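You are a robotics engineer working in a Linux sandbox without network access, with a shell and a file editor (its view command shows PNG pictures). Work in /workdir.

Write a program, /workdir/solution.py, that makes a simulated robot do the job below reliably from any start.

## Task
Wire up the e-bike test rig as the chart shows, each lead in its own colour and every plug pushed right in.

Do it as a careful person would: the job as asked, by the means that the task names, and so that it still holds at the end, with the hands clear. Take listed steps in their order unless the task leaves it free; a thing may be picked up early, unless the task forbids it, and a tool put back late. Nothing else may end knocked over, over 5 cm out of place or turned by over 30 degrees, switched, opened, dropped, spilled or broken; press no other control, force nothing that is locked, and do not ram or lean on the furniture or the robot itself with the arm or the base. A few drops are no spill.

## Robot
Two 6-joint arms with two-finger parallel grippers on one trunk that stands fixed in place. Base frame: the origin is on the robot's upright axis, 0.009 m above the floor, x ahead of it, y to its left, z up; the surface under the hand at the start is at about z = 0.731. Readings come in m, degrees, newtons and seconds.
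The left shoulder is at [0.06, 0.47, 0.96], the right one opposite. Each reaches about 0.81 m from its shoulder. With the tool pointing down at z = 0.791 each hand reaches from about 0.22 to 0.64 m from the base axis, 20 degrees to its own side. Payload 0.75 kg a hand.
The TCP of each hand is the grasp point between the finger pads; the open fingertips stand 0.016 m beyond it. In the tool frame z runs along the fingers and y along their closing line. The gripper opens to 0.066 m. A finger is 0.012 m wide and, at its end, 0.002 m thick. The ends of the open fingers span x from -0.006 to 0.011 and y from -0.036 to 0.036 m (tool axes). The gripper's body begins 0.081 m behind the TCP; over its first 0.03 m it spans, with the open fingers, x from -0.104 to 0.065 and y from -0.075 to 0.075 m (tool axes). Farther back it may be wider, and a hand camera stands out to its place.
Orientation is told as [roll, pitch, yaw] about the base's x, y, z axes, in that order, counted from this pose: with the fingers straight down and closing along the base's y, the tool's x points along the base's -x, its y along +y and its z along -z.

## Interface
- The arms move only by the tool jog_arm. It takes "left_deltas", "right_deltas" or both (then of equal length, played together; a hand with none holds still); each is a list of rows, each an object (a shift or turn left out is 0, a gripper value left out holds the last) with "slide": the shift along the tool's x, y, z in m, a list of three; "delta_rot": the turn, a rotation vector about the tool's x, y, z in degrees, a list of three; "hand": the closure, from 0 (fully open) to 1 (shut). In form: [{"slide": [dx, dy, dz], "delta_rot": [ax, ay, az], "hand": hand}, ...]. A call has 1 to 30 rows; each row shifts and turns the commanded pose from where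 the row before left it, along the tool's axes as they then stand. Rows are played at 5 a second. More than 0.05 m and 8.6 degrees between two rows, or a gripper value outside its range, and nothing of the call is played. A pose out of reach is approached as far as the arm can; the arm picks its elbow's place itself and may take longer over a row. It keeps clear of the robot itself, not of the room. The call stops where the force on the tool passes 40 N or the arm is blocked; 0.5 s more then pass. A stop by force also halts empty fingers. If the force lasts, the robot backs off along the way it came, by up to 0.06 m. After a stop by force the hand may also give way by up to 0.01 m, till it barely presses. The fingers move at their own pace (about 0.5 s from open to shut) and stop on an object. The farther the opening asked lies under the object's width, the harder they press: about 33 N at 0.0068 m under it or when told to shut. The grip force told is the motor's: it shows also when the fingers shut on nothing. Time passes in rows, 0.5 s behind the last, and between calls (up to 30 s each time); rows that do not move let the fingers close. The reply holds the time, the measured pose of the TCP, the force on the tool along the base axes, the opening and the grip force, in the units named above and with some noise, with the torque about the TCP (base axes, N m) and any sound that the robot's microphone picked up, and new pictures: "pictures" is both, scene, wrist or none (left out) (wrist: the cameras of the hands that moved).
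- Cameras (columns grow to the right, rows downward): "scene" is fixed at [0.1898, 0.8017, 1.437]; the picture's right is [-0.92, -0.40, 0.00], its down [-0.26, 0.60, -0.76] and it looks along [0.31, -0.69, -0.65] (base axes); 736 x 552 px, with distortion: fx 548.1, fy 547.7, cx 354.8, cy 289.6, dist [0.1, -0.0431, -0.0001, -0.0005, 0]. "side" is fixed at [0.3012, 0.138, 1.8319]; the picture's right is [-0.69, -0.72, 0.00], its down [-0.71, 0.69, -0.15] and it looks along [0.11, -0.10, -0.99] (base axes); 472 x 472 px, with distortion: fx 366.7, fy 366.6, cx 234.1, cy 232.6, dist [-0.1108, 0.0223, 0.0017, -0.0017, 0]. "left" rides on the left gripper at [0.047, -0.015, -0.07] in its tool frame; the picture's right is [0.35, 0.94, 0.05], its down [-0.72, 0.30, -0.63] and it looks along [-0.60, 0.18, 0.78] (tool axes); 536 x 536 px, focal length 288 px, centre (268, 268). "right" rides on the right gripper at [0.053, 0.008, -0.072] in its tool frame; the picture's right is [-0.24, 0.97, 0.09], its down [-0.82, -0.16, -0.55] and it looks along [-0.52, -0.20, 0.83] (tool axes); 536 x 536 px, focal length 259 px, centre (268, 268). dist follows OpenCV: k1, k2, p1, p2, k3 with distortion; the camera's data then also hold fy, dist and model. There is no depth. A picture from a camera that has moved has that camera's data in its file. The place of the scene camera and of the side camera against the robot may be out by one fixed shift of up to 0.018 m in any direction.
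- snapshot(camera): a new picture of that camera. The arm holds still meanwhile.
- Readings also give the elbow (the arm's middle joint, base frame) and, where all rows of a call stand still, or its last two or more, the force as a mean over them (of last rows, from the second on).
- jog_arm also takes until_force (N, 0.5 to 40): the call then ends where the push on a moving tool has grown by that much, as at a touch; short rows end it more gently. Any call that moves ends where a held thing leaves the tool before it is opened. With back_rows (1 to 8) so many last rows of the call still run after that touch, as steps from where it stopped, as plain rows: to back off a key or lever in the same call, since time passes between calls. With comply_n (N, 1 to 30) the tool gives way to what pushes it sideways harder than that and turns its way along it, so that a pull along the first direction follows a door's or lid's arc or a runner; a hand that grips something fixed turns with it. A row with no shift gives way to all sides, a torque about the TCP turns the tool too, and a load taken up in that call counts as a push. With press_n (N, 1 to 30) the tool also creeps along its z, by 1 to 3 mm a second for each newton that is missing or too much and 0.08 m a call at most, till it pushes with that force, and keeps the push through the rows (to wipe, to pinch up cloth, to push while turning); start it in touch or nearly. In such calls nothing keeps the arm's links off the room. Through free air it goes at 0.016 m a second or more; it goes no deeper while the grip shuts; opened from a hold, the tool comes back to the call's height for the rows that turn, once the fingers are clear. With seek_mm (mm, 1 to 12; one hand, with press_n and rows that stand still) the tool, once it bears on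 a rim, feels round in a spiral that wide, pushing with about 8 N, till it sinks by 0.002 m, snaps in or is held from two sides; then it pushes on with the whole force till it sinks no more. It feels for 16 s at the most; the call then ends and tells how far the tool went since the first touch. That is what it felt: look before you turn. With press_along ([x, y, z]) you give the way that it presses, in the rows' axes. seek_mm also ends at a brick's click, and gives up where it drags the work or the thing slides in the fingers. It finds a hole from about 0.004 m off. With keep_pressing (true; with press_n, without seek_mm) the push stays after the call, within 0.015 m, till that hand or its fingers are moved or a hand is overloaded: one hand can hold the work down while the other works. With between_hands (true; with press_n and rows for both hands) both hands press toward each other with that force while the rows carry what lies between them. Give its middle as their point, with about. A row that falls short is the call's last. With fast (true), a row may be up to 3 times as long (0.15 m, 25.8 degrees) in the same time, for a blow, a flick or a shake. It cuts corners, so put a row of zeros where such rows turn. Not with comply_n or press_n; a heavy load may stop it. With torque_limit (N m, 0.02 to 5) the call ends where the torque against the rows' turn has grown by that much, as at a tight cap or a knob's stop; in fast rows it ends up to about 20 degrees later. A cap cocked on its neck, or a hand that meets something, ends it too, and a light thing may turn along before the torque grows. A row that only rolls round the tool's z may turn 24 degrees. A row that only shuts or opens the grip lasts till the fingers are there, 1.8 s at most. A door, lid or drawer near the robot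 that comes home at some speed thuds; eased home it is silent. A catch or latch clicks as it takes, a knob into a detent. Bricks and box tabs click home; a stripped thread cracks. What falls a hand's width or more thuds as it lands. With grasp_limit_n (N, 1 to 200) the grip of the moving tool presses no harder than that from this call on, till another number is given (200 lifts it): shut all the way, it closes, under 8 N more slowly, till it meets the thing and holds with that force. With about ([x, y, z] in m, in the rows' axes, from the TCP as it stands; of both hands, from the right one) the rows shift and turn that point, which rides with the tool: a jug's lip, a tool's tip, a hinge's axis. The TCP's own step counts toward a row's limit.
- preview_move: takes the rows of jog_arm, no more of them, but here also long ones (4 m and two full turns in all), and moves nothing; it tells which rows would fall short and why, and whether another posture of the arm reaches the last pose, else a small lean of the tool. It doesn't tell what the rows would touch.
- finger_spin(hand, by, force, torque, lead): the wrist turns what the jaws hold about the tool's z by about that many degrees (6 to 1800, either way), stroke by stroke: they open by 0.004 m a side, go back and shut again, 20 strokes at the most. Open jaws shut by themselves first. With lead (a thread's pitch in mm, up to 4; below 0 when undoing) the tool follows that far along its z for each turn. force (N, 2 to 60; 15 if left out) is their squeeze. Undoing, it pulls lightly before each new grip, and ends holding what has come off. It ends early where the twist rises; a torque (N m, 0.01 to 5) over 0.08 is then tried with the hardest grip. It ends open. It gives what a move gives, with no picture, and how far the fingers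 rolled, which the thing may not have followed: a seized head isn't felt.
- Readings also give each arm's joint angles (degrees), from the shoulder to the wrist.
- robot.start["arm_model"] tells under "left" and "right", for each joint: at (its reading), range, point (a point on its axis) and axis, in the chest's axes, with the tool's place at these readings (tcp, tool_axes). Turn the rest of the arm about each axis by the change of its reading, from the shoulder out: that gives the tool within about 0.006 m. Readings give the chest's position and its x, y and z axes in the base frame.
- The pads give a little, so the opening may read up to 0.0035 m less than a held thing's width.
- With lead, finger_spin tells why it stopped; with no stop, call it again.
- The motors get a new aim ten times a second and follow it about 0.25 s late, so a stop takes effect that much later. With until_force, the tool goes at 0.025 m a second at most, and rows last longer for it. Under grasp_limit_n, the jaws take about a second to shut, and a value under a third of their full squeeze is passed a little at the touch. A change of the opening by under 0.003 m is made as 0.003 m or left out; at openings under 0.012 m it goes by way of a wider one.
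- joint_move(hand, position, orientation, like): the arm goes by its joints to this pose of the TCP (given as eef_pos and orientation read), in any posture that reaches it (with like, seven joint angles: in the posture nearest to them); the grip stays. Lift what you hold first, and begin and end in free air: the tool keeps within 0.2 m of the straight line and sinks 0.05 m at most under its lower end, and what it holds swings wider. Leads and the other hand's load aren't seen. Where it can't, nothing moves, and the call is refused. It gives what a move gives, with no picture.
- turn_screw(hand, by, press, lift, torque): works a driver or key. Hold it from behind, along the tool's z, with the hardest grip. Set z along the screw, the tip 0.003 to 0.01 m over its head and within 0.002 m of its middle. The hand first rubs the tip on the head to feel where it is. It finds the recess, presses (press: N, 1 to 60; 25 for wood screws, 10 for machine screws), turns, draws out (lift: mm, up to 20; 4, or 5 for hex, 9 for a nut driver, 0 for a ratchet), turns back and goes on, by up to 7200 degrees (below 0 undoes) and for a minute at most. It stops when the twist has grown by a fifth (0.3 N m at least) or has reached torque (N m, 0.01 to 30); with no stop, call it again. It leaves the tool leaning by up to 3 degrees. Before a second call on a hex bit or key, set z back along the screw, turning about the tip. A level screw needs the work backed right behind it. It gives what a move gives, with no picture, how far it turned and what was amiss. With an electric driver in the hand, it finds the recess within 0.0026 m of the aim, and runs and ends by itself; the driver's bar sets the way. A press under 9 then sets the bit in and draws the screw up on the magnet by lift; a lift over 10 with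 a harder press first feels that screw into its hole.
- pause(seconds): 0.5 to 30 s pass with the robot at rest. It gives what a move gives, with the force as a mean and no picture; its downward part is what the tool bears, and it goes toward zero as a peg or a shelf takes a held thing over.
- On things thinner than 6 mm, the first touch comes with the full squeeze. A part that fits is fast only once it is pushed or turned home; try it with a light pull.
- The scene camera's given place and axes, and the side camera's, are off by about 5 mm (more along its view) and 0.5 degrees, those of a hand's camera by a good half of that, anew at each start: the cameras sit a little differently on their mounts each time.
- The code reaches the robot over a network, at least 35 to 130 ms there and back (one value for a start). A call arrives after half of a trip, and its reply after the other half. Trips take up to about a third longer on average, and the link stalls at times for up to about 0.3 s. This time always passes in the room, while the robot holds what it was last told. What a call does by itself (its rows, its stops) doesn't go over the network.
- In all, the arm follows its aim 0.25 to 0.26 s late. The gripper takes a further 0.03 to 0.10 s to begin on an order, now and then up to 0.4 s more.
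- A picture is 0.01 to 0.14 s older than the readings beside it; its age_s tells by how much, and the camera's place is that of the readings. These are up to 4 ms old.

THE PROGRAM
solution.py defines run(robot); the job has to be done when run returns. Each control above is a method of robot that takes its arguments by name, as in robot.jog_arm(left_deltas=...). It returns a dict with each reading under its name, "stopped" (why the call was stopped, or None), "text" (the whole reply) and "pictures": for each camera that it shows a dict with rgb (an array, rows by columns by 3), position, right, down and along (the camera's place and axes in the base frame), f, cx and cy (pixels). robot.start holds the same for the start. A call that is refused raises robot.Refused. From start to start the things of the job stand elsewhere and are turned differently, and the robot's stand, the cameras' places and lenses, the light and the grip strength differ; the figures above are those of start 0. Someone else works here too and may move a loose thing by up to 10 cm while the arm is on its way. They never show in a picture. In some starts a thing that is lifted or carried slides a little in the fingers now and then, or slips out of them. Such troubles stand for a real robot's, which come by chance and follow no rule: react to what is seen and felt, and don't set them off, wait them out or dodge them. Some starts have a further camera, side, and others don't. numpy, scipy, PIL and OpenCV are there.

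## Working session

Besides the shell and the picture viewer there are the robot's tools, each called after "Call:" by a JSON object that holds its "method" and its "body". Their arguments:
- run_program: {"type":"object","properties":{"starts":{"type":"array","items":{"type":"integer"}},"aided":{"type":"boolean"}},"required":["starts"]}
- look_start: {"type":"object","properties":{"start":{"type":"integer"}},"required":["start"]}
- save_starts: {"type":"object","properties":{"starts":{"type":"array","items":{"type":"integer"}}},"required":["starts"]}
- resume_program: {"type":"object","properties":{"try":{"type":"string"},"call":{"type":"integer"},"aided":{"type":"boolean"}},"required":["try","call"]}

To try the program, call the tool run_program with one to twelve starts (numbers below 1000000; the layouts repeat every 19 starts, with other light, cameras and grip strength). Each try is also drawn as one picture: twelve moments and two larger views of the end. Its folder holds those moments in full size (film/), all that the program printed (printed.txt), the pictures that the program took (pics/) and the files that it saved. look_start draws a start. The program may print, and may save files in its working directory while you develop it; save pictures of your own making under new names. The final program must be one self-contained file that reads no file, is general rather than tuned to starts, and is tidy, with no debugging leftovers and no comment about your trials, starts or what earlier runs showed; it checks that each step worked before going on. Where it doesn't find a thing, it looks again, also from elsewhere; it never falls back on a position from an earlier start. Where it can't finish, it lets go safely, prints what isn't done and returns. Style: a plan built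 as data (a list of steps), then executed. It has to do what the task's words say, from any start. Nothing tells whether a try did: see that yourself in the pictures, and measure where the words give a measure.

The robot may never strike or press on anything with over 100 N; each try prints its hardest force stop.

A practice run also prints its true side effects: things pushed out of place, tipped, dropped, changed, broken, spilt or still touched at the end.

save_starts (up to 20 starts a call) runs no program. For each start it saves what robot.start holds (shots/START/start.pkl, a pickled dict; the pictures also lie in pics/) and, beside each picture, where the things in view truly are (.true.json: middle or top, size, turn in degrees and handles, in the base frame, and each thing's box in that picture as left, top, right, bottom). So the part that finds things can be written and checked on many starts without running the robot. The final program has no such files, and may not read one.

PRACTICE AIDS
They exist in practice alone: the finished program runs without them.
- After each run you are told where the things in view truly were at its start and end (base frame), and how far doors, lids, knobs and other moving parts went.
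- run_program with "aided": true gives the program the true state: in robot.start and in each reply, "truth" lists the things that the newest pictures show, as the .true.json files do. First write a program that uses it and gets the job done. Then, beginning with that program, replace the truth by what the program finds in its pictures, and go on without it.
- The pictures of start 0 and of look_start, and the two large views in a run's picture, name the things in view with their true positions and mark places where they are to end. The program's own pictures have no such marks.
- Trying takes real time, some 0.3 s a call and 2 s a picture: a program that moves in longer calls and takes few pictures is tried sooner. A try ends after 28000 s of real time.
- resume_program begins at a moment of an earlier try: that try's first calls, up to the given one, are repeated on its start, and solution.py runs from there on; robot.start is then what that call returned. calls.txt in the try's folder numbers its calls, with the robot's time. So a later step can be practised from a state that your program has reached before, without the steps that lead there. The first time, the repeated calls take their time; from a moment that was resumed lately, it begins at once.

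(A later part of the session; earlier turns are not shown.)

```bash
cd /workdir && cat src/60_cell*
```

```text
# -------------------------------------------------------- moving and looking

STILL = {"slide": [0, 0, 0]}
CARRY_Z = 0.032


class Setback(Exception):
    """Something did not work this time."""


def closure(opening):
    return float(np.clip(1 - opening / FULL_OPENING, 0, 1))


def hand_points(opening):
    """Points on the hand in tool axes: the fingers' edges, then the gripper's body and camera."""
    fingers = [(0.001 + edge * (0.007 + 0.25 * back), side * (opening / 2 + outer * (0.002 + 0.41 * back)),
                FINGERTIP - back)
               for back in np.linspace(0, 0.097, 13) for edge in (-1, 1) for side in (-1, 1) for outer in (0, 1)]
    body = list(product(np.linspace(-0.104, 0.065, 9), (-0.03, -0.01, 0.01, 0.03), (-0.081, -0.125)))
    camera = list(product((0.035, 0.075), (-0.035, 0.035), (-0.07, -0.1)))
    return np.array(fingers), np.array(body + camera)


def clearance(tool, opening, filled=()):
    """How far the hand is from the rig, from plugs in these sockets and, with its body, from the table."""
    fingers, body = (tool(points) for points in hand_points(opening))
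    x, y, z = np.vstack([fingers, body]).T
    gaps = [np.maximum(front - x, z - top) for front, top in RIG_STEPS]
    gaps += [np.max([-0.045 - x, np.abs(y - socket) - 0.008, z - 0.008], axis=0) for socket in filled]
    return min(np.min(gaps), body[:, 2].min() - TABLE_Z - 0.012)


def straight_path(arm, poses):
    """Postures along straight lines through the poses."""
    path = [arm.q]
    for pose in poses:
        q = arm.joints_for(pose, path[-1])
        if arm.linkage.room(q) < 0:
            raise Setback(f"the {arm.side} arm cannot reach there")
        path.extend(arm.linkage.route(path[-1], q)[1:])


class Cell:
    """The robot at the rig. Poses are those of the hand's TCP in the rig frame."""

    def __init__(self, robot):
        self.robot = robot
        self.arms = [Arm(robot.start, side) for side in ("left", "right")]
        self.marks = []
        self.filled = {}  # for the y of each socket that holds a plug, its colour
        self.leads = np.full(GRID.shape[:2], -1)  # the lead colour last seen at each point of the table
        self.hints = {}  # for each colour, the y at which to look first for its plugs

    def note(self, reply):
        for arm in self.arms:
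            arm.read(reply)
        return reply

    def resync(self, arm):
        """Make the arm's command known again, by ordering it outright to where it stands."""
        pose = arm.at_ease()
        angles = Rotation.from_matrix(pose.R @ FINGERS_DOWN).as_euler("xyz", degrees=True)
        with suppress(self.robot.Refused):
            self.note(self.robot.joint_move(hand=arm.side, position=pose.p.tolist(), orientation=angles.tolist(),
                                            like=np.insert(arm.q * arm.linkage.sense / DEG, 2, 0).tolist()))
            arm.command, arm.astray = pose, False

    def play(self, arm, rows, look=False, **options):
        """Play the arm's rows. Returns the last reply."""
        for first in range(0, len(rows), 30):
            options[arm.side + "_deltas"] = rows[first:first + 30]
            options["pictures"] = "wrist" if look and first + 30 >= len(rows) else "none"
            reply = self.note(self.robot.jog_arm(**options))
            if reply["stopped"] or "out of reach" in reply["text"]:
                arm.command, arm.astray = arm.reading, True
                raise Setback(f"a move was cut short ({reply['stopped'] or 'out of reach'})")
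        return reply

    def follow(self, arm, path, pace=1.0, opening=None, look=False):
        """Take the arm through the postures in free air; with look, return the view from the last."""
        rows = arm.rows(arm.commands(path), pace) + [STILL] * (2 if look else 1)
        if opening is not None:
            rows[0]["hand"] = closure(opening)
        reply = self.play(arm, rows, look, fast=pace > 1)
        if np.abs(arm.q - path[-1]).max() > 45 * DEG:
            raise Setback(f"the {arm.side} wrist did not follow")
        arm.learn_slack(path)
        return self.view(arm, reply) if look else None

    def move(self, arm, *poses, **manner):
        """Take the hand straight through poses that are close by."""
        return self.follow(arm, straight_path(arm, poses), **manner)

    def view(self, arm, reply, learn=True):
        view = View(reply["pictures"][arm.side], arm.tool @ arm.seat)
        view.agree = arm.calibrate(view, self.marks, learn=learn) if self.marks else 0
        view.tool = view.pose @ arm.seat.inv()
        keep(arm.side, (view.pose.p, view.pose.R))
        return view

    def fly(self, arm, q, pace=2.0, **manner):
        """Take the hand to a posture by a way that keeps clear of the table and the rig."""
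        if arm.tool.p[2] < CARRY_Z - 0.005:
            self.move(arm, arm.tool.shifted((CARRY_Z + 0.012 - arm.tool.p[2]) * Z), pace=0.5)
        if arm.astray and not arm.held:
            self.resync(arm)
        path = max((arm.linkage.route(arm.q, q, arch) for arch in (0, 0.03, 0.07, 0.14)),
                   key=lambda path: min(0.015, *(clearance(arm.tool_at(q), arm.width, self.filled) for q in path)))
        return self.follow(arm, path, pace, **manner)

    def rest(self, arm):
        """Let the hand wait high up in front of its own shoulder."""
        pose = Pose(arm.linkage.shoulder + (0.3, -0.04 * arm.sign, 0.02), FINGERS_DOWN)
        if np.linalg.norm(arm.reading.p - pose.p) > 0.05:
            self.fly(arm, arm.linkage.inverse(pose))

    def travel(self, arm, choice, **manner):
        """Fly to the chosen posture, with the other hand out of the way."""
        if choice.cost == np.inf:
            raise Setback(f"the {arm.side} arm cannot reach there")
        self.rest(self.arms[arm is self.arms[0]])
        return self.fly(arm, choice.q, **manner)

    def look_at(self, target, ray, distance, headings, arms=None, inward=12 * DEG):
        """Look at the target along about this ray, with the arm that does so most easily.

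        The line of sight leans inward from the fingers' direction, towards their tips.
        """
        sight, choices = about(Y, -inward) @ Z, []
        for heading, tilt, roll in product(headings, range(-70, 51, 10), (-30, -15, 0, 15, 30)):
            R = attitude(heading * DEG, tilt * DEG, roll * DEG)
            askew = np.arccos(min(R @ sight @ unit(np.array(ray)), 1)) / DEG
            for arm in (arms or self.arms) if askew < 40 else ():
                pose = Pose(target - R @ (distance * sight + arm.seat.p), R)
                q = arm.joints_for(pose)
                if clearance(pose, FULL_OPENING) > 0.035:
                    cost = 0.4 * arm.linkage.strain(q) + (askew / 12) ** 2 + 0.3 * np.abs(q - arm.q).max()
                    choices.append(Choice(cost, q, arm))
        best = cheapest(choices)
        if best.cost == np.inf:
            raise Setback("no hand can look there")
        return self.travel(best.what, best, look=True, opening=FULL_OPENING)


# -------------------------------------------------------------------- survey

def find_rig(cell):
    """Find the rig with one hand's camera, and give both arms that first idea of its place."""
    for y, tilt, arm in product((0.17, 0.3, 0.05), (-42, -30), cell.arms):
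        pose = Pose((0.36, y * arm.sign, 0.94), attitude(np.pi, tilt * DEG))
        view = cell.travel(arm, cheapest(arm.postures(pose)), look=True)
        rig, agree = spot_rig(view)
        trace("spot", arm.side, agree)
        if agree >= 17:
            for each in cell.arms:
                each.rig = Pose(rig.p, about(Z, rotvec(rig.R)[2]))
            cell.marks = controller_marks() + socket_marks()
            arm.calibrate(view, cell.marks, guess=rig.inv() @ view.pose)
            return
    raise Setback("the rig was not found")


def read_labels(cell):
    """Each hand reads the port blocks on its side. Returns their names from left to right."""
    fixed, legend = controller_marks() + socket_marks(), Legend(PORT_NAMES)
    cell.marks = fixed + [mark for name, y in product(PORT_NAMES, BLOCK_Y)
                          for mark in label_marks(name, y, len(name))]
    for y, distance in ((0.2, 0.3), (0.26, 0.24), (0.14, 0.34)):
        for arm in sorted(cell.arms, key=lambda arm: abs(arm.reading.p[1])):
            view = cell.look_at((0, y * arm.sign, 0.01), (1, 0, -1), distance, [180], [arm])
            if view.agree:
                legend.add(label_scores(view))
        trace("labels", legend.reading(), np.sort(legend.scores)[:, -2:])
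        if legend.reading():
            cell.marks = fixed + [mark for name, y in zip(legend.reading(), BLOCK_Y)
                                  for mark in label_marks(name, y, 2)]
            return legend.reading()
    raise Setback("the port labels could not be read")


def read_chart(cell):
    """The chart's rows: controller number, lead colour and port name."""
    legends = Legend(NUMBERS), Legend(HUES), Legend(PORT_NAMES)
    for shift in (0 * Y, -0.1 * Y - 0.05 * Z, 0.1 * Y - 0.05 * Z, -0.1 * Y + 0.05 * Z, 0.1 * Y + 0.05 * Z):
        view = cell.look_at(CHART_MIDDLE + shift, (1, 0, -0.35), 0.48, [165, 180, 195])
        for legend, scores in zip(legends, chart_scores(view)):
            legend.add(scores)
            trace("chart", legend.reading(), np.sort(legend.scores)[:, -2:])
        if all(legend.reading() for legend in legends):
            return list(zip(*(legend.reading() for legend in legends)))
    raise Setback("the chart could not be read")


def tune(cell, arm):
    """Look at the rig with the hand turned several ways, to learn how its camera truly sits."""
    y = np.clip(arm.rig.inv()(arm.linkage.shoulder)[1] * arm.sign - 0.3, 0.22, 0.33) * arm.sign
    for headings in ([-90, -60, 60, 90], [-20, 0, 20]):
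        with suppress(Setback):
            cell.look_at((0, y, 0.01), (0.5, 0, -1), 0.19, headings, [arm])


def past_fingers(view, points):
    """Which points the view shows beyond the fingertips, where the fingers cannot hide them."""
    edge = view.tool((0.0105, 0, FINGERTIP)) - view.pose.p
    return (points - view.pose.p) @ np.cross(view.tool.R[:, 1], edge) > 0


def loose_plugs(cell, view):
    """The plugs that lie loose in this view. Also notes where the leads run."""
    top, shown = top_view(view)
    names = np.where(shown, colour_names(top), -1)
    cell.leads = np.where(shown & past_fingers(view, GRID) | (names >= 0), names, cell.leads)
    seated = [view.on_level(view.project(plugged(colour, y).middle), LYING_Z) for y, colour in cell.filled.items()]
    plugs = [plug for plug in lying_plugs(view, names, top.max(axis=2))
             if all(apart(plug.middle, middle) > 0.012 for middle in seated)]
    trace("loose", *[f"{p.colour}({p.middle[0]*1e3:.0f},{p.middle[1]*1e3:.0f},{p.middle[2]*1e3:.1f},{p.heading/DEG:.0f})" for p in plugs])
    keep("loose", [tuple(p) for p in plugs])
    return plugs


def look_at_table(cell, y, ray=-Z, distance=0.34):
    return loose_plugs(cell, cell.look_at((-0.135, y, TABLE_Z), ray, distance, (-20, 0, 20, 160, 180, 200),
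                                          inward=22 * DEG))


def merged(plugs, others):
    """The plugs, and those of the others that are not the same ones seen again."""
    return plugs + [other for other in others if all(apart(other.middle, plug.middle) > 0.015 for plug in plugs)]


def find_plugs(cell, colour):
    """Look for the lead's loose plugs, first where they are likely to be, then from elsewhere."""
    hint = np.clip(cell.hints.get(colour, 0), -0.32, 0.32)
    places = sorted((hint, -0.3, -0.1, 0.1, 0.3), key=lambda y: abs(y - hint) + (0 < abs(y - hint) < 0.08))
    count, plugs = 2 - list(cell.filled.values()).count(colour), []
    for ray, distance in ((0.1 * X - Z, 0.34), (0.45 * X - Z, 0.25)):
        for y in places:
            with suppress(Setback):
                plugs = merged(plugs, [plug for plug in look_at_table(cell, y, ray, distance)
                                       if plug.colour == colour])
            if len(plugs) >= count:
                break
        if plugs:
            return plugs[:count]
    raise Setback(f"no loose {colour} plug was found")
```

```bash
cd /workdir && cat src/70_pick*
```

```text
# ------------------------------------------------- picking up and putting down

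# How to take a lying plug: the hand's lean, the fingers' place along the body and their opening.
Grip = namedtuple("Grip", "tilt roll along opening", defaults=(25 * DEG, 0, -0.003, 0.024))
HOVER_OPENING = 0.036
LEG = 0.19  # a lead is a springy U; this is the length of each of its two fairly stiff legs
CORD_ALONG = -0.036  # where to take a plug by its cord


def grip_pose(plug, grip):
    """The hand round the lying plug, with its lowest fingertip on the table."""
    R = attitude(plug.heading, grip.tilt, grip.roll)
    overlap = (BODY_RADIUS - np.abs(R[2, :2]) @ (0.007, BODY_RADIUS)) / -R[2, 2]
    return Pose(plug.middle + grip.along * plug.axis - R @ (0.001, 0, FINGERTIP - overlap), R)


def in_hand(plug, grip):
    return plug.moved(grip_pose(plug, grip).inv())


def tightness(room):
    return (max(0.008 - room, 0) / 0.003) ** 2


def descent(cell, arm, pose, plug, opening):
    """The best posture from which to lower the hand to this pose at a plug on the table."""
    hover = pose.shifted(0.07 * Z - 0.03 * plug.axis)
    best = cheapest(arm.postures(pose, hover))
    if best.cost == np.inf:
        return best
    room = min(clearance(pose, opening, cell.filled), clearance(hover, HOVER_OPENING, cell.filled))
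    return best._replace(cost=best.cost + tightness(room)) if room > 0 else Choice()


def crowding(cell, plug, along, half_length, half_width, ignored=-1):
    """How many square centimetres of lead lie in a rectangle on the plug's axis, the plug aside."""
    near = (cell.leads >= 0) & (cell.leads != ignored)
    offsets = GRID[near] - plug.middle
    ahead, aside = offsets @ plug.axis, np.abs(offsets @ np.cross(Z, plug.axis))
    own = (cell.leads[near] == list(HUES).index(plug.colour)) & (aside < BODY_RADIUS + 0.0025)
    return np.sum((np.abs(ahead - along) < half_length) & (aside < half_width) & ~own) * (GRID_STEP / 0.01) ** 2


def free_grip(cell, plug, grip):
    """The grip with the fingers placed where the leads are least in their way."""
    def cost(other):
        room = clearance(grip_pose(plug, other), other.opening, cell.filled)
        return (6 * crowding(cell, plug, other.along + 0.002, 0.009, other.opening / 2 + 0.004) + tightness(room)
                + ((other.along - grip.along) / 0.006) ** 2 + (grip.opening - other.opening) / 0.01)

    return min((grip._replace(along=grip.along + shift, opening=min(grip.opening, opening))
                for shift, opening in product((-0.005, -0.0025, 0, 0.003, 0.006), (1, 0.02))), key=cost)


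def grips_plug(arm):
    return 0.009 < arm.width < 0.0145


def see_held(arm, view, spread=(0.004, 0.002, 0.0015, 0.02, 0.002), reach=0.004):
    """Find the held plug in the hand's view. Returns it in the rig frame."""
    if not grips_plug(arm):
        raise Setback("the fingers hold no plug")
    expected = arm.held._replace(axis=unit(arm.held.axis * (1, 0, 1))).moved(view.tool)
    camera_side = view.tool.R[:, 1] * np.sign(arm.seat.p[1])

    def behind_finger(points):
        return ((points - expected.middle) @ camera_side > 0.001) & ~past_fingers(view, points)

    plug, share = fit_plug(view, expected, spread, reach, behind_finger)
    trace("held", share, plug.moved(view.tool.inv()).middle * 1e3, plug.moved(view.tool.inv()).axis / DEG, "tip", plug.tip * 1e3, plug.axis[1:] / DEG, "w", arm.width * 1e3)
    keep("plug", (plug.colour, plug.middle, plug.axis))
    if share < 0.6:
        raise Setback("the plug does not lie right in the fingers")
    arm.held = plug.moved(view.tool.inv())
    return plug


def lower(cell, arm, pose, **manner):
    """From above, set the fingertips down on the table in this pose."""
    cell.move(arm, pose.shifted(0.05 * Z), pose.shifted(0.02 * Z), pace=0.4, **manner)
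    rows = arm.rows(arm.commands(straight_path(arm, [pose.shifted(-0.0035 * Z)])), 0.15)
    cell.play(arm, rows + [STILL])
    trace("lower", arm.tool.minus(pose) * MMDEG, arm.force)


def pick_up(cell, arm, plug, grip):
    """Close the fingers on the plug or its cord, and lift it."""
    pose = grip_pose(plug, grip)
    lower(cell, arm, pose, opening=grip.opening)
    arm.held, arm.taken = in_hand(plug, grip), plug
    cell.play(arm, [{"hand": 1}, STILL])
    trace("grasp", grip.along, grip.opening, arm.width * 1e3)
    by_cord = grip.along <= CORD_ALONG
    if not (by_cord or grips_plug(arm)):
        raise Setback("the fingers did not get the plug")
    view = cell.move(arm, pose.shifted((CARRY_Z - LYING_Z) * Z - 0.015 * plug.axis), pace=0.3, look=not by_cord)
    if not by_cord:
        see_held(arm, view)


def laying_pose(held, spot, roll=0.0):
    """The hand's pose that puts the held plug where the spot plug is."""
    R = attitude(0, np.arctan2(held.axis[2], held.axis[0]))
    R = about(Z, spot.heading) @ about(X, roll) @ turn(np.cross(R @ held.axis, X)) @ R
    return Pose(spot.middle - R @ held.middle, R)


def resting_spots(cell, plug):
    """Ways for this plug to lie elsewhere, each pointing as its lead would hold it there."""
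    middles = GRID[110:280:10, 160:850:10].reshape(-1, 3)
    bends = plug.middle - LEG * plug.axis - np.outer(0.3 * apart(middles, plug.middle), X)
    bends[:, 2] = LYING_Z
    slack = np.ones(len(middles), bool)
    for y in (y for y, colour in cell.filled.items() if colour == plug.colour):
        anchor = np.array([-0.045, y, LYING_Z])
        slack = apart(middles, anchor) < 1.55 * LEG
        for _ in range(20):
            bends = anchor + 0.85 * LEG * unit(middles + LEG * unit(bends - middles) - anchor)
    return [Plug(plug.colour, middle, axis) for middle, axis in zip(middles[slack], unit(middles - bends)[slack])]


def parking(cell, arm, held, q, start, y):
    """The best free spot for a plug taken up at start, from which an arm can take it to the socket at y."""
    takers = [(each, entry(cell, each, in_hand(start, Grip()), y).cost) for each in cell.arms]
    others = (cell.leads >= 0) & (cell.leads != list(HUES).index(held.colour))
    open_table = cv2.distanceTransform(np.uint8(~others), cv2.DIST_L2, 3) * GRID_STEP
    spots = []
    for spot in resting_spots(cell, start):
        cells = np.int32((spot.middle + np.outer((-0.03, -0.008, 0.008, 0.02), spot.axis) - GRID[0, 0]) / GRID_STEP)
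        tight = np.maximum(1 - open_table[cells[:, 0], cells[:, 1]] / (0.01, 0.025, 0.025, 0.012), 0)
        spots.append(Choice(2 * tight.sum() + 4 * apart(spot.middle, start.middle) + 3 * abs(spot.middle[1] - y)
                            + 0.3 * spot.heading ** 2 + ((spot.middle[0] + 0.13) / 0.06) ** 2, what=spot))
    best = Choice()
    for cost, _, spot in sorted(spots, key=lambda choice: choice.cost):
        if cost + min(onward for _, onward in takers) >= best.cost:
            break
        laying = descent(cell, arm, laying_pose(held, spot), spot, Grip().opening)
        if cost + laying.cost < best.cost:
            cost += laying.cost + twisting(q, laying.q) + min(
                onward + descent(cell, taker, grip_pose(spot, Grip()), spot, Grip().opening).cost
                for taker, onward in takers)
            best = cheapest([best, Choice(cost, laying.q, spot)])
    return best


def twisting(q0, q1):
    """The cost of turning a held plug between two postures: its lead must not get wound up."""
    return (winding(q0, q1) / (110 * DEG)) ** 2 + 0.5 * (q0[4] * q1[4] < 0)


def let_go(cell, arm):
    """Take the push off the hand, and open the fingers a little."""
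    arm.held = None
    cell.play(arm, arm.rows([arm.at_ease()], 0.15) + [STILL, STILL, {"hand": closure(Grip().opening)}])


def put_down(cell, arm, y):
    """Lay the held plug on a free spot, from which it can be taken to the socket at y."""
    choice = parking(cell, arm, arm.held, arm.q, arm.taken, y)
    cell.travel(arm, choice, pace=0.7)
    trace("park", choice.cost, choice.what.middle * 1e3, choice.what.heading / DEG, choice.q / DEG)
    pose = laying_pose(arm.held, choice.what)
    lower(cell, arm, pose.shifted(0.002 * Z))
    cell.hints[arm.held.colour] = pose.p[1]
    let_go(cell, arm)
    cell.move(arm, pose.shifted(0.06 * Z), pace=0.3)
```

```bash
cd /workdir && cat src/80_insert* src/90_plan*; cat tmp/dev_head* tmp/dev_tail* tmp/full.py
```

```text
# ----------------------------------------------------------------- plugging in

TAPER_DEPTH = 0.0015  # a pin that stops short of this has missed the socket
STAYING_DEPTH = 0.005  # from here on a plug stays in the socket by itself
HOME_DEPTH = PIN_LENGTH - 0.0008
PUSH_STEP, FORCE_STEP, FORCE_LIMIT = 0.0012, 1.5, 33


def socket_pose(held, y, depth, roll, rise=0.0):
    """The hand's pose that puts the held plug's pin this deep into the socket at y."""
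    return laying_pose(held, plugged(held.colour, y, depth), roll).shifted(rise * Z)


def entry(cell, arm, held, y, q=None):
    """The best posture, and the hand's roll, for bringing the held plug from posture q to the socket."""
    choices = []
    for roll in np.array([0, -7, 7, -14, 14, -21, 21]) * DEG:
        home = socket_pose(held, y, PIN_LENGTH, roll)
        if clearance(home, Grip().opening, cell.filled.keys() - {y}) > 0.001:
            for strain, first, _ in arm.postures(home, socket_pose(held, y, -0.04, roll, CARRY_Z)):
                cost = strain + (roll / (12 * DEG)) ** 2 + (0 if q is None else twisting(q, first))
                choices.append(Choice(cost, first, roll))
    return cheapest(choices)


def push(cell, arm, plug, y, roll, rise=0.0):
    """Push the held plug, last seen as given, straight on into the socket. Returns whether it snapped.

    The arm is soft and the plug pivots easily in the fingers. So the hand goes in short steps, is
    steered back onto the socket's axis after each, and pushes harder only while the plug sticks.
    """
    held = plug.moved(arm.tool.inv())
    lead, force, aim, since_snap = arm.command.minus(arm.reading), 0.0, plug.tip[0], 0
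    for _ in range(45):
        plug = held.moved(arm.tool)
        depth, off_axis = plug.tip[0], (plug.middle - (0, y, rise)) * (0, 1, 1)
        stuck = aim - depth > 0.0005 and depth > -0.001
        trace("push", force, plug.tip * 1e3 - y * 1e3 * Y, arm.rig.R.T @ arm.force, lead[:3] * 1e3)
        if (depth > PIN_LENGTH + 0.001 or since_snap > 2 or -arm.force @ arm.rig.R[:, 0] > FORCE_LIMIT
                or stuck and depth < TAPER_DEPTH and force > 4):
            break
        force += FORCE_STEP * stuck
        wide = depth < 0 and np.linalg.norm(off_axis) > 0.0006 - 0.2 * depth
        aim = min(aim, depth) + PUSH_STEP * (0.3 if wide else 1)
        lead[:3] -= 0.5 * arm.rig.R @ off_axis
        target = arm.linkage.forward(arm.joints_for(socket_pose(held, y, aim, roll, rise), arm.q))[0]
        reply = cell.play(arm, arm.rows([target.plus(lead + arm.give(held.tip, force * X))], 0.15))
        since_snap += since_snap > 0 or "snap" in str(reply.get("heard"))
    return since_snap > 0


def depth_seen(view, colour, y):
    """How deep a plug of this colour is in the socket at y, or None if the view shows none there."""
    fits = [fit_plug(view, plugged(colour, y, depth), (0.004, 0.001, 0.0007, 0.03, 0.02), 0.003)
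            for depth in (PIN_LENGTH, STAYING_DEPTH)]
    plug, share = max(fits, key=lambda fit: fit[1])
    trace("seen", colour, y, share, plug.tip * 1e3 - y * 1e3 * Y, plug.axis[1:] / DEG)
    keep("plug", (plug.colour, plug.middle, plug.axis))
    return plug.tip[0] if share > 0.55 and abs(plug.tip[1] - y) < 0.003 else None


def leave(cell, arm, y):
    """Leave the held plug in the socket, draw the hand back and see that the plug is right in."""
    colour = cell.filled[y] = arm.held.colour
    let_go(cell, arm)
    view = cell.move(arm, arm.tool.shifted(0.045 * Z - 0.025 * X), pace=0.3, look=True)
    depth = depth_seen(view, colour, y)
    if depth is None:
        del cell.filled[y]
        raise Setback("the plug did not stay in the socket")
    if depth < HOME_DEPTH:
        raise Setback("the plug is not right in")


def plug_in(cell, arm, y):
    """Take the held plug to the socket at y, push it in and leave it there."""
    choice = entry(cell, arm, arm.held, y, arm.q)
    see_held(arm, cell.travel(arm, choice, pace=0.7, look=True))
    roll = choice.what
    trace("entry", choice.cost, roll / DEG, choice.q / DEG)
    for rise in (0.0003, 0.0023, -0.0017):
        cell.move(arm, socket_pose(arm.held, y, -0.026, roll, rise + 0.006),
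                  socket_pose(arm.held, y, -0.014, roll, rise + 0.003), pace=0.25)
        view = cell.move(arm, socket_pose(arm.held, y, -0.007, roll, rise + 0.001), pace=0.08, look=True)
        plug = see_held(arm, view)
        with suppress(Setback):
            if push(cell, arm, plug, y, roll, rise):
                return leave(cell, arm, y)
        plug = see_held(arm, cell.view(arm, cell.play(arm, [STILL], look=True), learn=False))
        if plug.tip[0] > STAYING_DEPTH:
            return leave(cell, arm, y)
        cell.move(arm, arm.tool.shifted(-0.02 * X), pace=0.15)
    raise Setback("the plug did not go into the socket")


def press_home(cell, colour, y):
    """Take hold again of a plug that is only part of the way in, and push it home."""
    held = in_hand(plugged(colour, y), Grip(along=-0.006))
    held = held._replace(middle=held.middle - 0.002 * Z)
    choice, arm = min(((entry(cell, arm, held, y), arm) for arm in cell.arms), key=lambda pair: pair[0].cost)
    roll = choice.what
    depth = depth_seen(cell.travel(arm, choice, opening=Grip().opening, look=True), colour, y)
    if depth is None:
        del cell.filled[y]
        raise Setback("the plug has come out of the socket")
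    if depth < HOME_DEPTH:
        cell.move(arm, socket_pose(held, y, depth - 0.012, roll, 0.012), pace=0.25)
        cell.move(arm, socket_pose(held, y, depth, roll), pace=0.08)
        arm.held, arm.taken = held, plugged(colour, y)
        plug = see_held(arm, cell.view(arm, cell.play(arm, [{"hand": 1}, STILL], look=True), learn=False))
        with suppress(Setback):
            push(cell, arm, plug, y, roll)
        leave(cell, arm, y)


# -------------------------------------------------------------------- the plan

Step = namedtuple("Step", "colour socket y other_y")  # other_y: where the lead's other end goes
Pick = namedtuple("Pick", "arm grip direct")  # if not direct, the plug is first laid down elsewhere
DETOUR_COST = 5
FIRM_GRIPS = [Grip(tilt * DEG, roll * DEG) for tilt, roll in product((25, 19, 12, 31), (0, -9, 9))]
ANY_GRIPS = [Grip(tilt * DEG, roll * DEG, along, opening) for tilt, roll, (along, opening)
             in product((25, 12), (0, -10, 10, -20, 20, -28, 28),
                        ((-0.003, 0.024), (-0.003, 0.02), (CORD_ALONG, 0.016), (1.6 * CORD_ALONG, 0.02)))]


def lead_heading(plugs):
    return np.mean([plug.heading for plug in plugs])


def end_for(step, plugs):
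    """The lead's left-hand plug goes to the left one of its sockets, so that the lead does not kink."""
    left = direction(lead_heading(plugs) + np.pi / 2)
    return max(plugs, key=lambda plug: plug.middle @ left * (step.y - step.other_y))


def choose_pick(cell, plug, y):
    """With which hand and how to take the plug for the socket at y."""
    def picks(arm, grips, direct):
        for grip in grips:
            strain, q, _ = descent(cell, arm, grip_pose(plug, grip), plug, grip.opening)
            lean = ((grip.tilt - Grip().tilt) / (12 * DEG)) ** 2 + (grip.roll / (10 * DEG)) ** 2
            if strain < np.inf:
                yield Choice(strain + lean + 150 * (Grip().along - grip.along), q, Pick(arm, grip, direct))

    def with_rest(choice):
        arm, grip, direct = choice.what
        if direct:
            return choice._replace(cost=choice.cost + entry(cell, arm, in_hand(plug, grip), y, choice.q).cost)
        rest = parking(cell, arm, in_hand(plug, grip), choice.q, plug, y)
        return choice._replace(cost=choice.cost + rest.cost + DETOUR_COST)

    best = cheapest(with_rest(choice) for arm in cell.arms for choice in picks(arm, FIRM_GRIPS, True))
    for arm in cell.arms:
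        detour = cheapest(picks(arm, ANY_GRIPS, False))
        if detour.cost + DETOUR_COST < best.cost:
            best = cheapest([best, with_rest(detour)])
    if best.cost == np.inf:
        raise Setback("no hand can take the plug where it lies")
    trace("pick", best.cost, best.what.arm.side, plug.middle * 1e3, plug.heading / DEG, np.array(best.what.grip[:2]) / DEG, best.what.direct, best.q / DEG)
    return best


def fetch(cell, step):
    """Pick up the plug for this step, after a close look at it. Returns how it was taken."""
    plugs = []
    for _ in range(4):
        plugs = plugs or find_plugs(cell, step.colour)
        expected = end_for(step, plugs)
        cell.hints[step.colour] = np.clip(end_for(step._replace(y=step.other_y, other_y=step.y), plugs).middle[1],
                                          step.y - 1.5 * LEG, step.y + 1.5 * LEG)
        choice = choose_pick(cell, expected, step.y)
        arm, grip, _ = choice.what
        view = cell.travel(arm, choice, opening=HOVER_OPENING, look=True)
        plugs = [plug for plug in loose_plugs(cell, view)
                 if plug.colour == step.colour and apart(plug.middle, expected.middle) < 0.016]
        if plugs and plugs[0].axis @ expected.axis > 0.97:
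            pick_up(cell, arm, plugs[0], free_grip(cell, plugs[0], grip))
            return choice.what
    raise Setback("the plug was not where it had been seen")


def connect(cell, step):
    """Bring a plug to the step's socket, by way of the table if it has to change hands."""
    if step.y in cell.filled:
        return press_home(cell, step.colour, step.y)
    for _ in range(3):
        pick = fetch(cell, step)
        if pick.direct:
            return plug_in(cell, pick.arm, step.y)
        put_down(cell, pick.arm, step.y)
    raise Setback("the plug could not be brought within reach of the socket")


def free_hands(cell, y):
    """After a setback, lay down what a hand still holds."""
    for arm in cell.arms:
        if arm.held and arm.width > 0.006 and arm.tool(arm.held.middle)[2] > LYING_Z + 0.01:
            with suppress(Setback):
                cell.move(arm, arm.tool.shifted(-np.clip(arm.tool.p[0] + 0.06, 0, 0.04) * X), pace=0.2)
                put_down(cell, arm, y)
        if arm.held:
            with suppress(Setback):
                let_go(cell, arm)


def carry_out(cell, step, tries=4):
    """Do one step. Returns whether its plug was seen to be right in."""
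    for _ in range(tries):
        try:
            trace("STEP", step)
            connect(cell, step)
            return True
        except Setback as setback:
            print(f"{step.colour} lead to {step.socket}: {setback}")
            trace("SETBACK", setback)
            free_hands(cell, step.y)
    return False


def inspect(cell, plan):
    """Look along the sockets. Returns the steps whose plugs are not seen to be right in."""
    faulty = []
    for y in (0.27, 0.06, -0.06, -0.27):
        steps = [step for step in plan if step.y * y > 0 and abs(step.y - y) < 0.1]
        with suppress(Setback):
            view = cell.look_at((-0.01, y, 0), 0.25 * X - Z, 0.19, (-40, -20, 0, 20, 40, 160, 180, 200))
            steps = [step for step in steps if (depth_seen(view, step.colour, step.y) or 0) < HOME_DEPTH]
        faulty += steps
    return [step for step in plan if step in faulty]


def make_plan(cell):
    """One step for each plug.

    Leads that lie nearest to the rig go first, so that none gets buried. Of each lead the plug
    on the rig's side goes first, so that the other one trails behind in the open.
    """
    find_rig(cell)
    ports = dict(zip(read_labels(cell), BLOCK_Y))
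    chart = read_chart(cell)
    for arm in cell.arms:
        tune(cell, arm)
    plugs, leads = [], []
    for y in (-0.29, 0, 0.29):
        with suppress(Setback):
            plugs = merged(plugs, look_at_table(cell, y))
    for number, colour, port in chart:
        ends = [plug for plug in plugs if plug.colour == colour] or find_plugs(cell, colour)
        x, cell.hints[colour], _ = np.median([plug.middle for plug in ends], axis=0)
        controller_y = CONTROLLER_Y[NUMBERS.index(number)]
        steps = [Step(colour, f"controller {number}", controller_y, ports[port]),
                 Step(colour, port, ports[port], controller_y)]
        leads.append((-x, sorted(steps, key=lambda step: step.y * lead_heading(ends))))
    return [step for _, steps in sorted(leads) for step in steps]


def run(robot):
    cell = Cell(robot)
    try:
        plan = make_plan(cell)
    except Setback as setback:
        print(f"Nothing is wired: {setback}.")
        return
    undone = plan
    for _ in range(3):
        for step in undone:
            carry_out(cell, step)
        undone = inspect(cell, plan)
        if not undone:
            break
    for arm in cell.arms:
        with suppress(Setback):
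            cell.rest(arm)
    for step in undone:
        print(f"Not done: {step.colour} lead to {step.socket}.")
    print(f"{len(plan) - len(undone)} of {len(plan)} plugs are right in.")

import pickle as _pickle, time as _time
MMDEG = np.array([1e3, 1e3, 1e3, 57.3, 57.3, 57.3])
_LOG = []
_TRACE = [None]
_T0 = _time.time()
def trace(*a):
    def f(x):
        if isinstance(x, np.ndarray): return '[' + ' '.join(f'{v:.2f}' for v in x.ravel()) + ']'
        if isinstance(x, float): return f'{x:.3f}'
        return str(x)
    print(f'#{len(_LOG)}', *map(f, a), file=_TRACE[0], flush=True)
def _strip(r):
    return {k: ({c: {a: b for a, b in p.items() if a != 'rgb'} | {'png': cv2.imencode('.png', p['rgb'], [cv2.IMWRITE_PNG_COMPRESSION, 1])[1]} for c, p in v.items()} if k == 'pictures' else v) for k, v in r.items()}
_KEEP = {}
def keep(name, value):
    _KEEP[name, len(_LOG)] = value
class _Rec:
    def __init__(s, robot):
        s._r = robot; s.start = robot.start; s.Refused = robot.Refused
    def __getattr__(s, n):
        def call(**k):
            r = getattr(s._r, n)(**k)
            _LOG.append((n, k, _strip(r), _time.time() - _T0))
            ex = [l for l in r['text'].split('\n') if not l.startswith(('time', 'left_', 'right_', 'chest', 'left joints', 'right joints', 'taken'))]
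            if ex: trace('!!', r.get('time'), *ex)
            return r
        return call
def save_state(cell, **more):
    d = {a.side: dict(rig=(a.rig.p, a.rig.R), seat=(a.seat.p, a.seat.R), command=(a.command.p, a.command.R), zeros=a.zeros, sag=a.sag, spread=a.spread, way=a.way, astray=a.astray, slack=dict(a.slack.__dict__)) for a in cell.arms}
    keep('state', _pickle.dumps((d, (dict(cell.filled), dict(cell.hints)), {k: tuple(v) if isinstance(v, tuple) else v for k, v in more.items()})))
def load_state(robot, blob):
    d, filled, more = _pickle.loads(blob)
    robot.start = dict(robot.start); robot.start['pictures'] = {s: dict(position=[0, 0, 0], right=X, down=Y, along=Z) for s in ('left', 'right')}
    cell = Cell(robot); cell.filled, cell.hints = filled
    for a in cell.arms:
        for k, v in d[a.side].items():
            if k == 'slack': a.slack.__dict__.update(v)
            else: setattr(a, k, Pose(*v) if isinstance(v, tuple) else v)
    cell.marks = controller_marks() + socket_marks() + [m for n, y in zip(PORT_NAMES, BLOCK_Y) for m in label_marks(n, y, 2)]
    return cell, more

_run = run
def run(robot):
    _TRACE[0] = open('trace.txt', 'w')
    try:
        _run(_Rec(robot))
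    finally:
        _pickle.dump((_strip(robot.start), _LOG, _KEEP), open('log.pkl', 'wb'))
        print('real', round(_time.time() - _T0), 'cpu', round(_time.process_time()), 'pics', sum(len(x[2].get('pictures') or {}) for x in _LOG))

_co=carry_out
def carry_out(cell,step,*a):
    save_state(cell);return _co(cell,step,*a)
```

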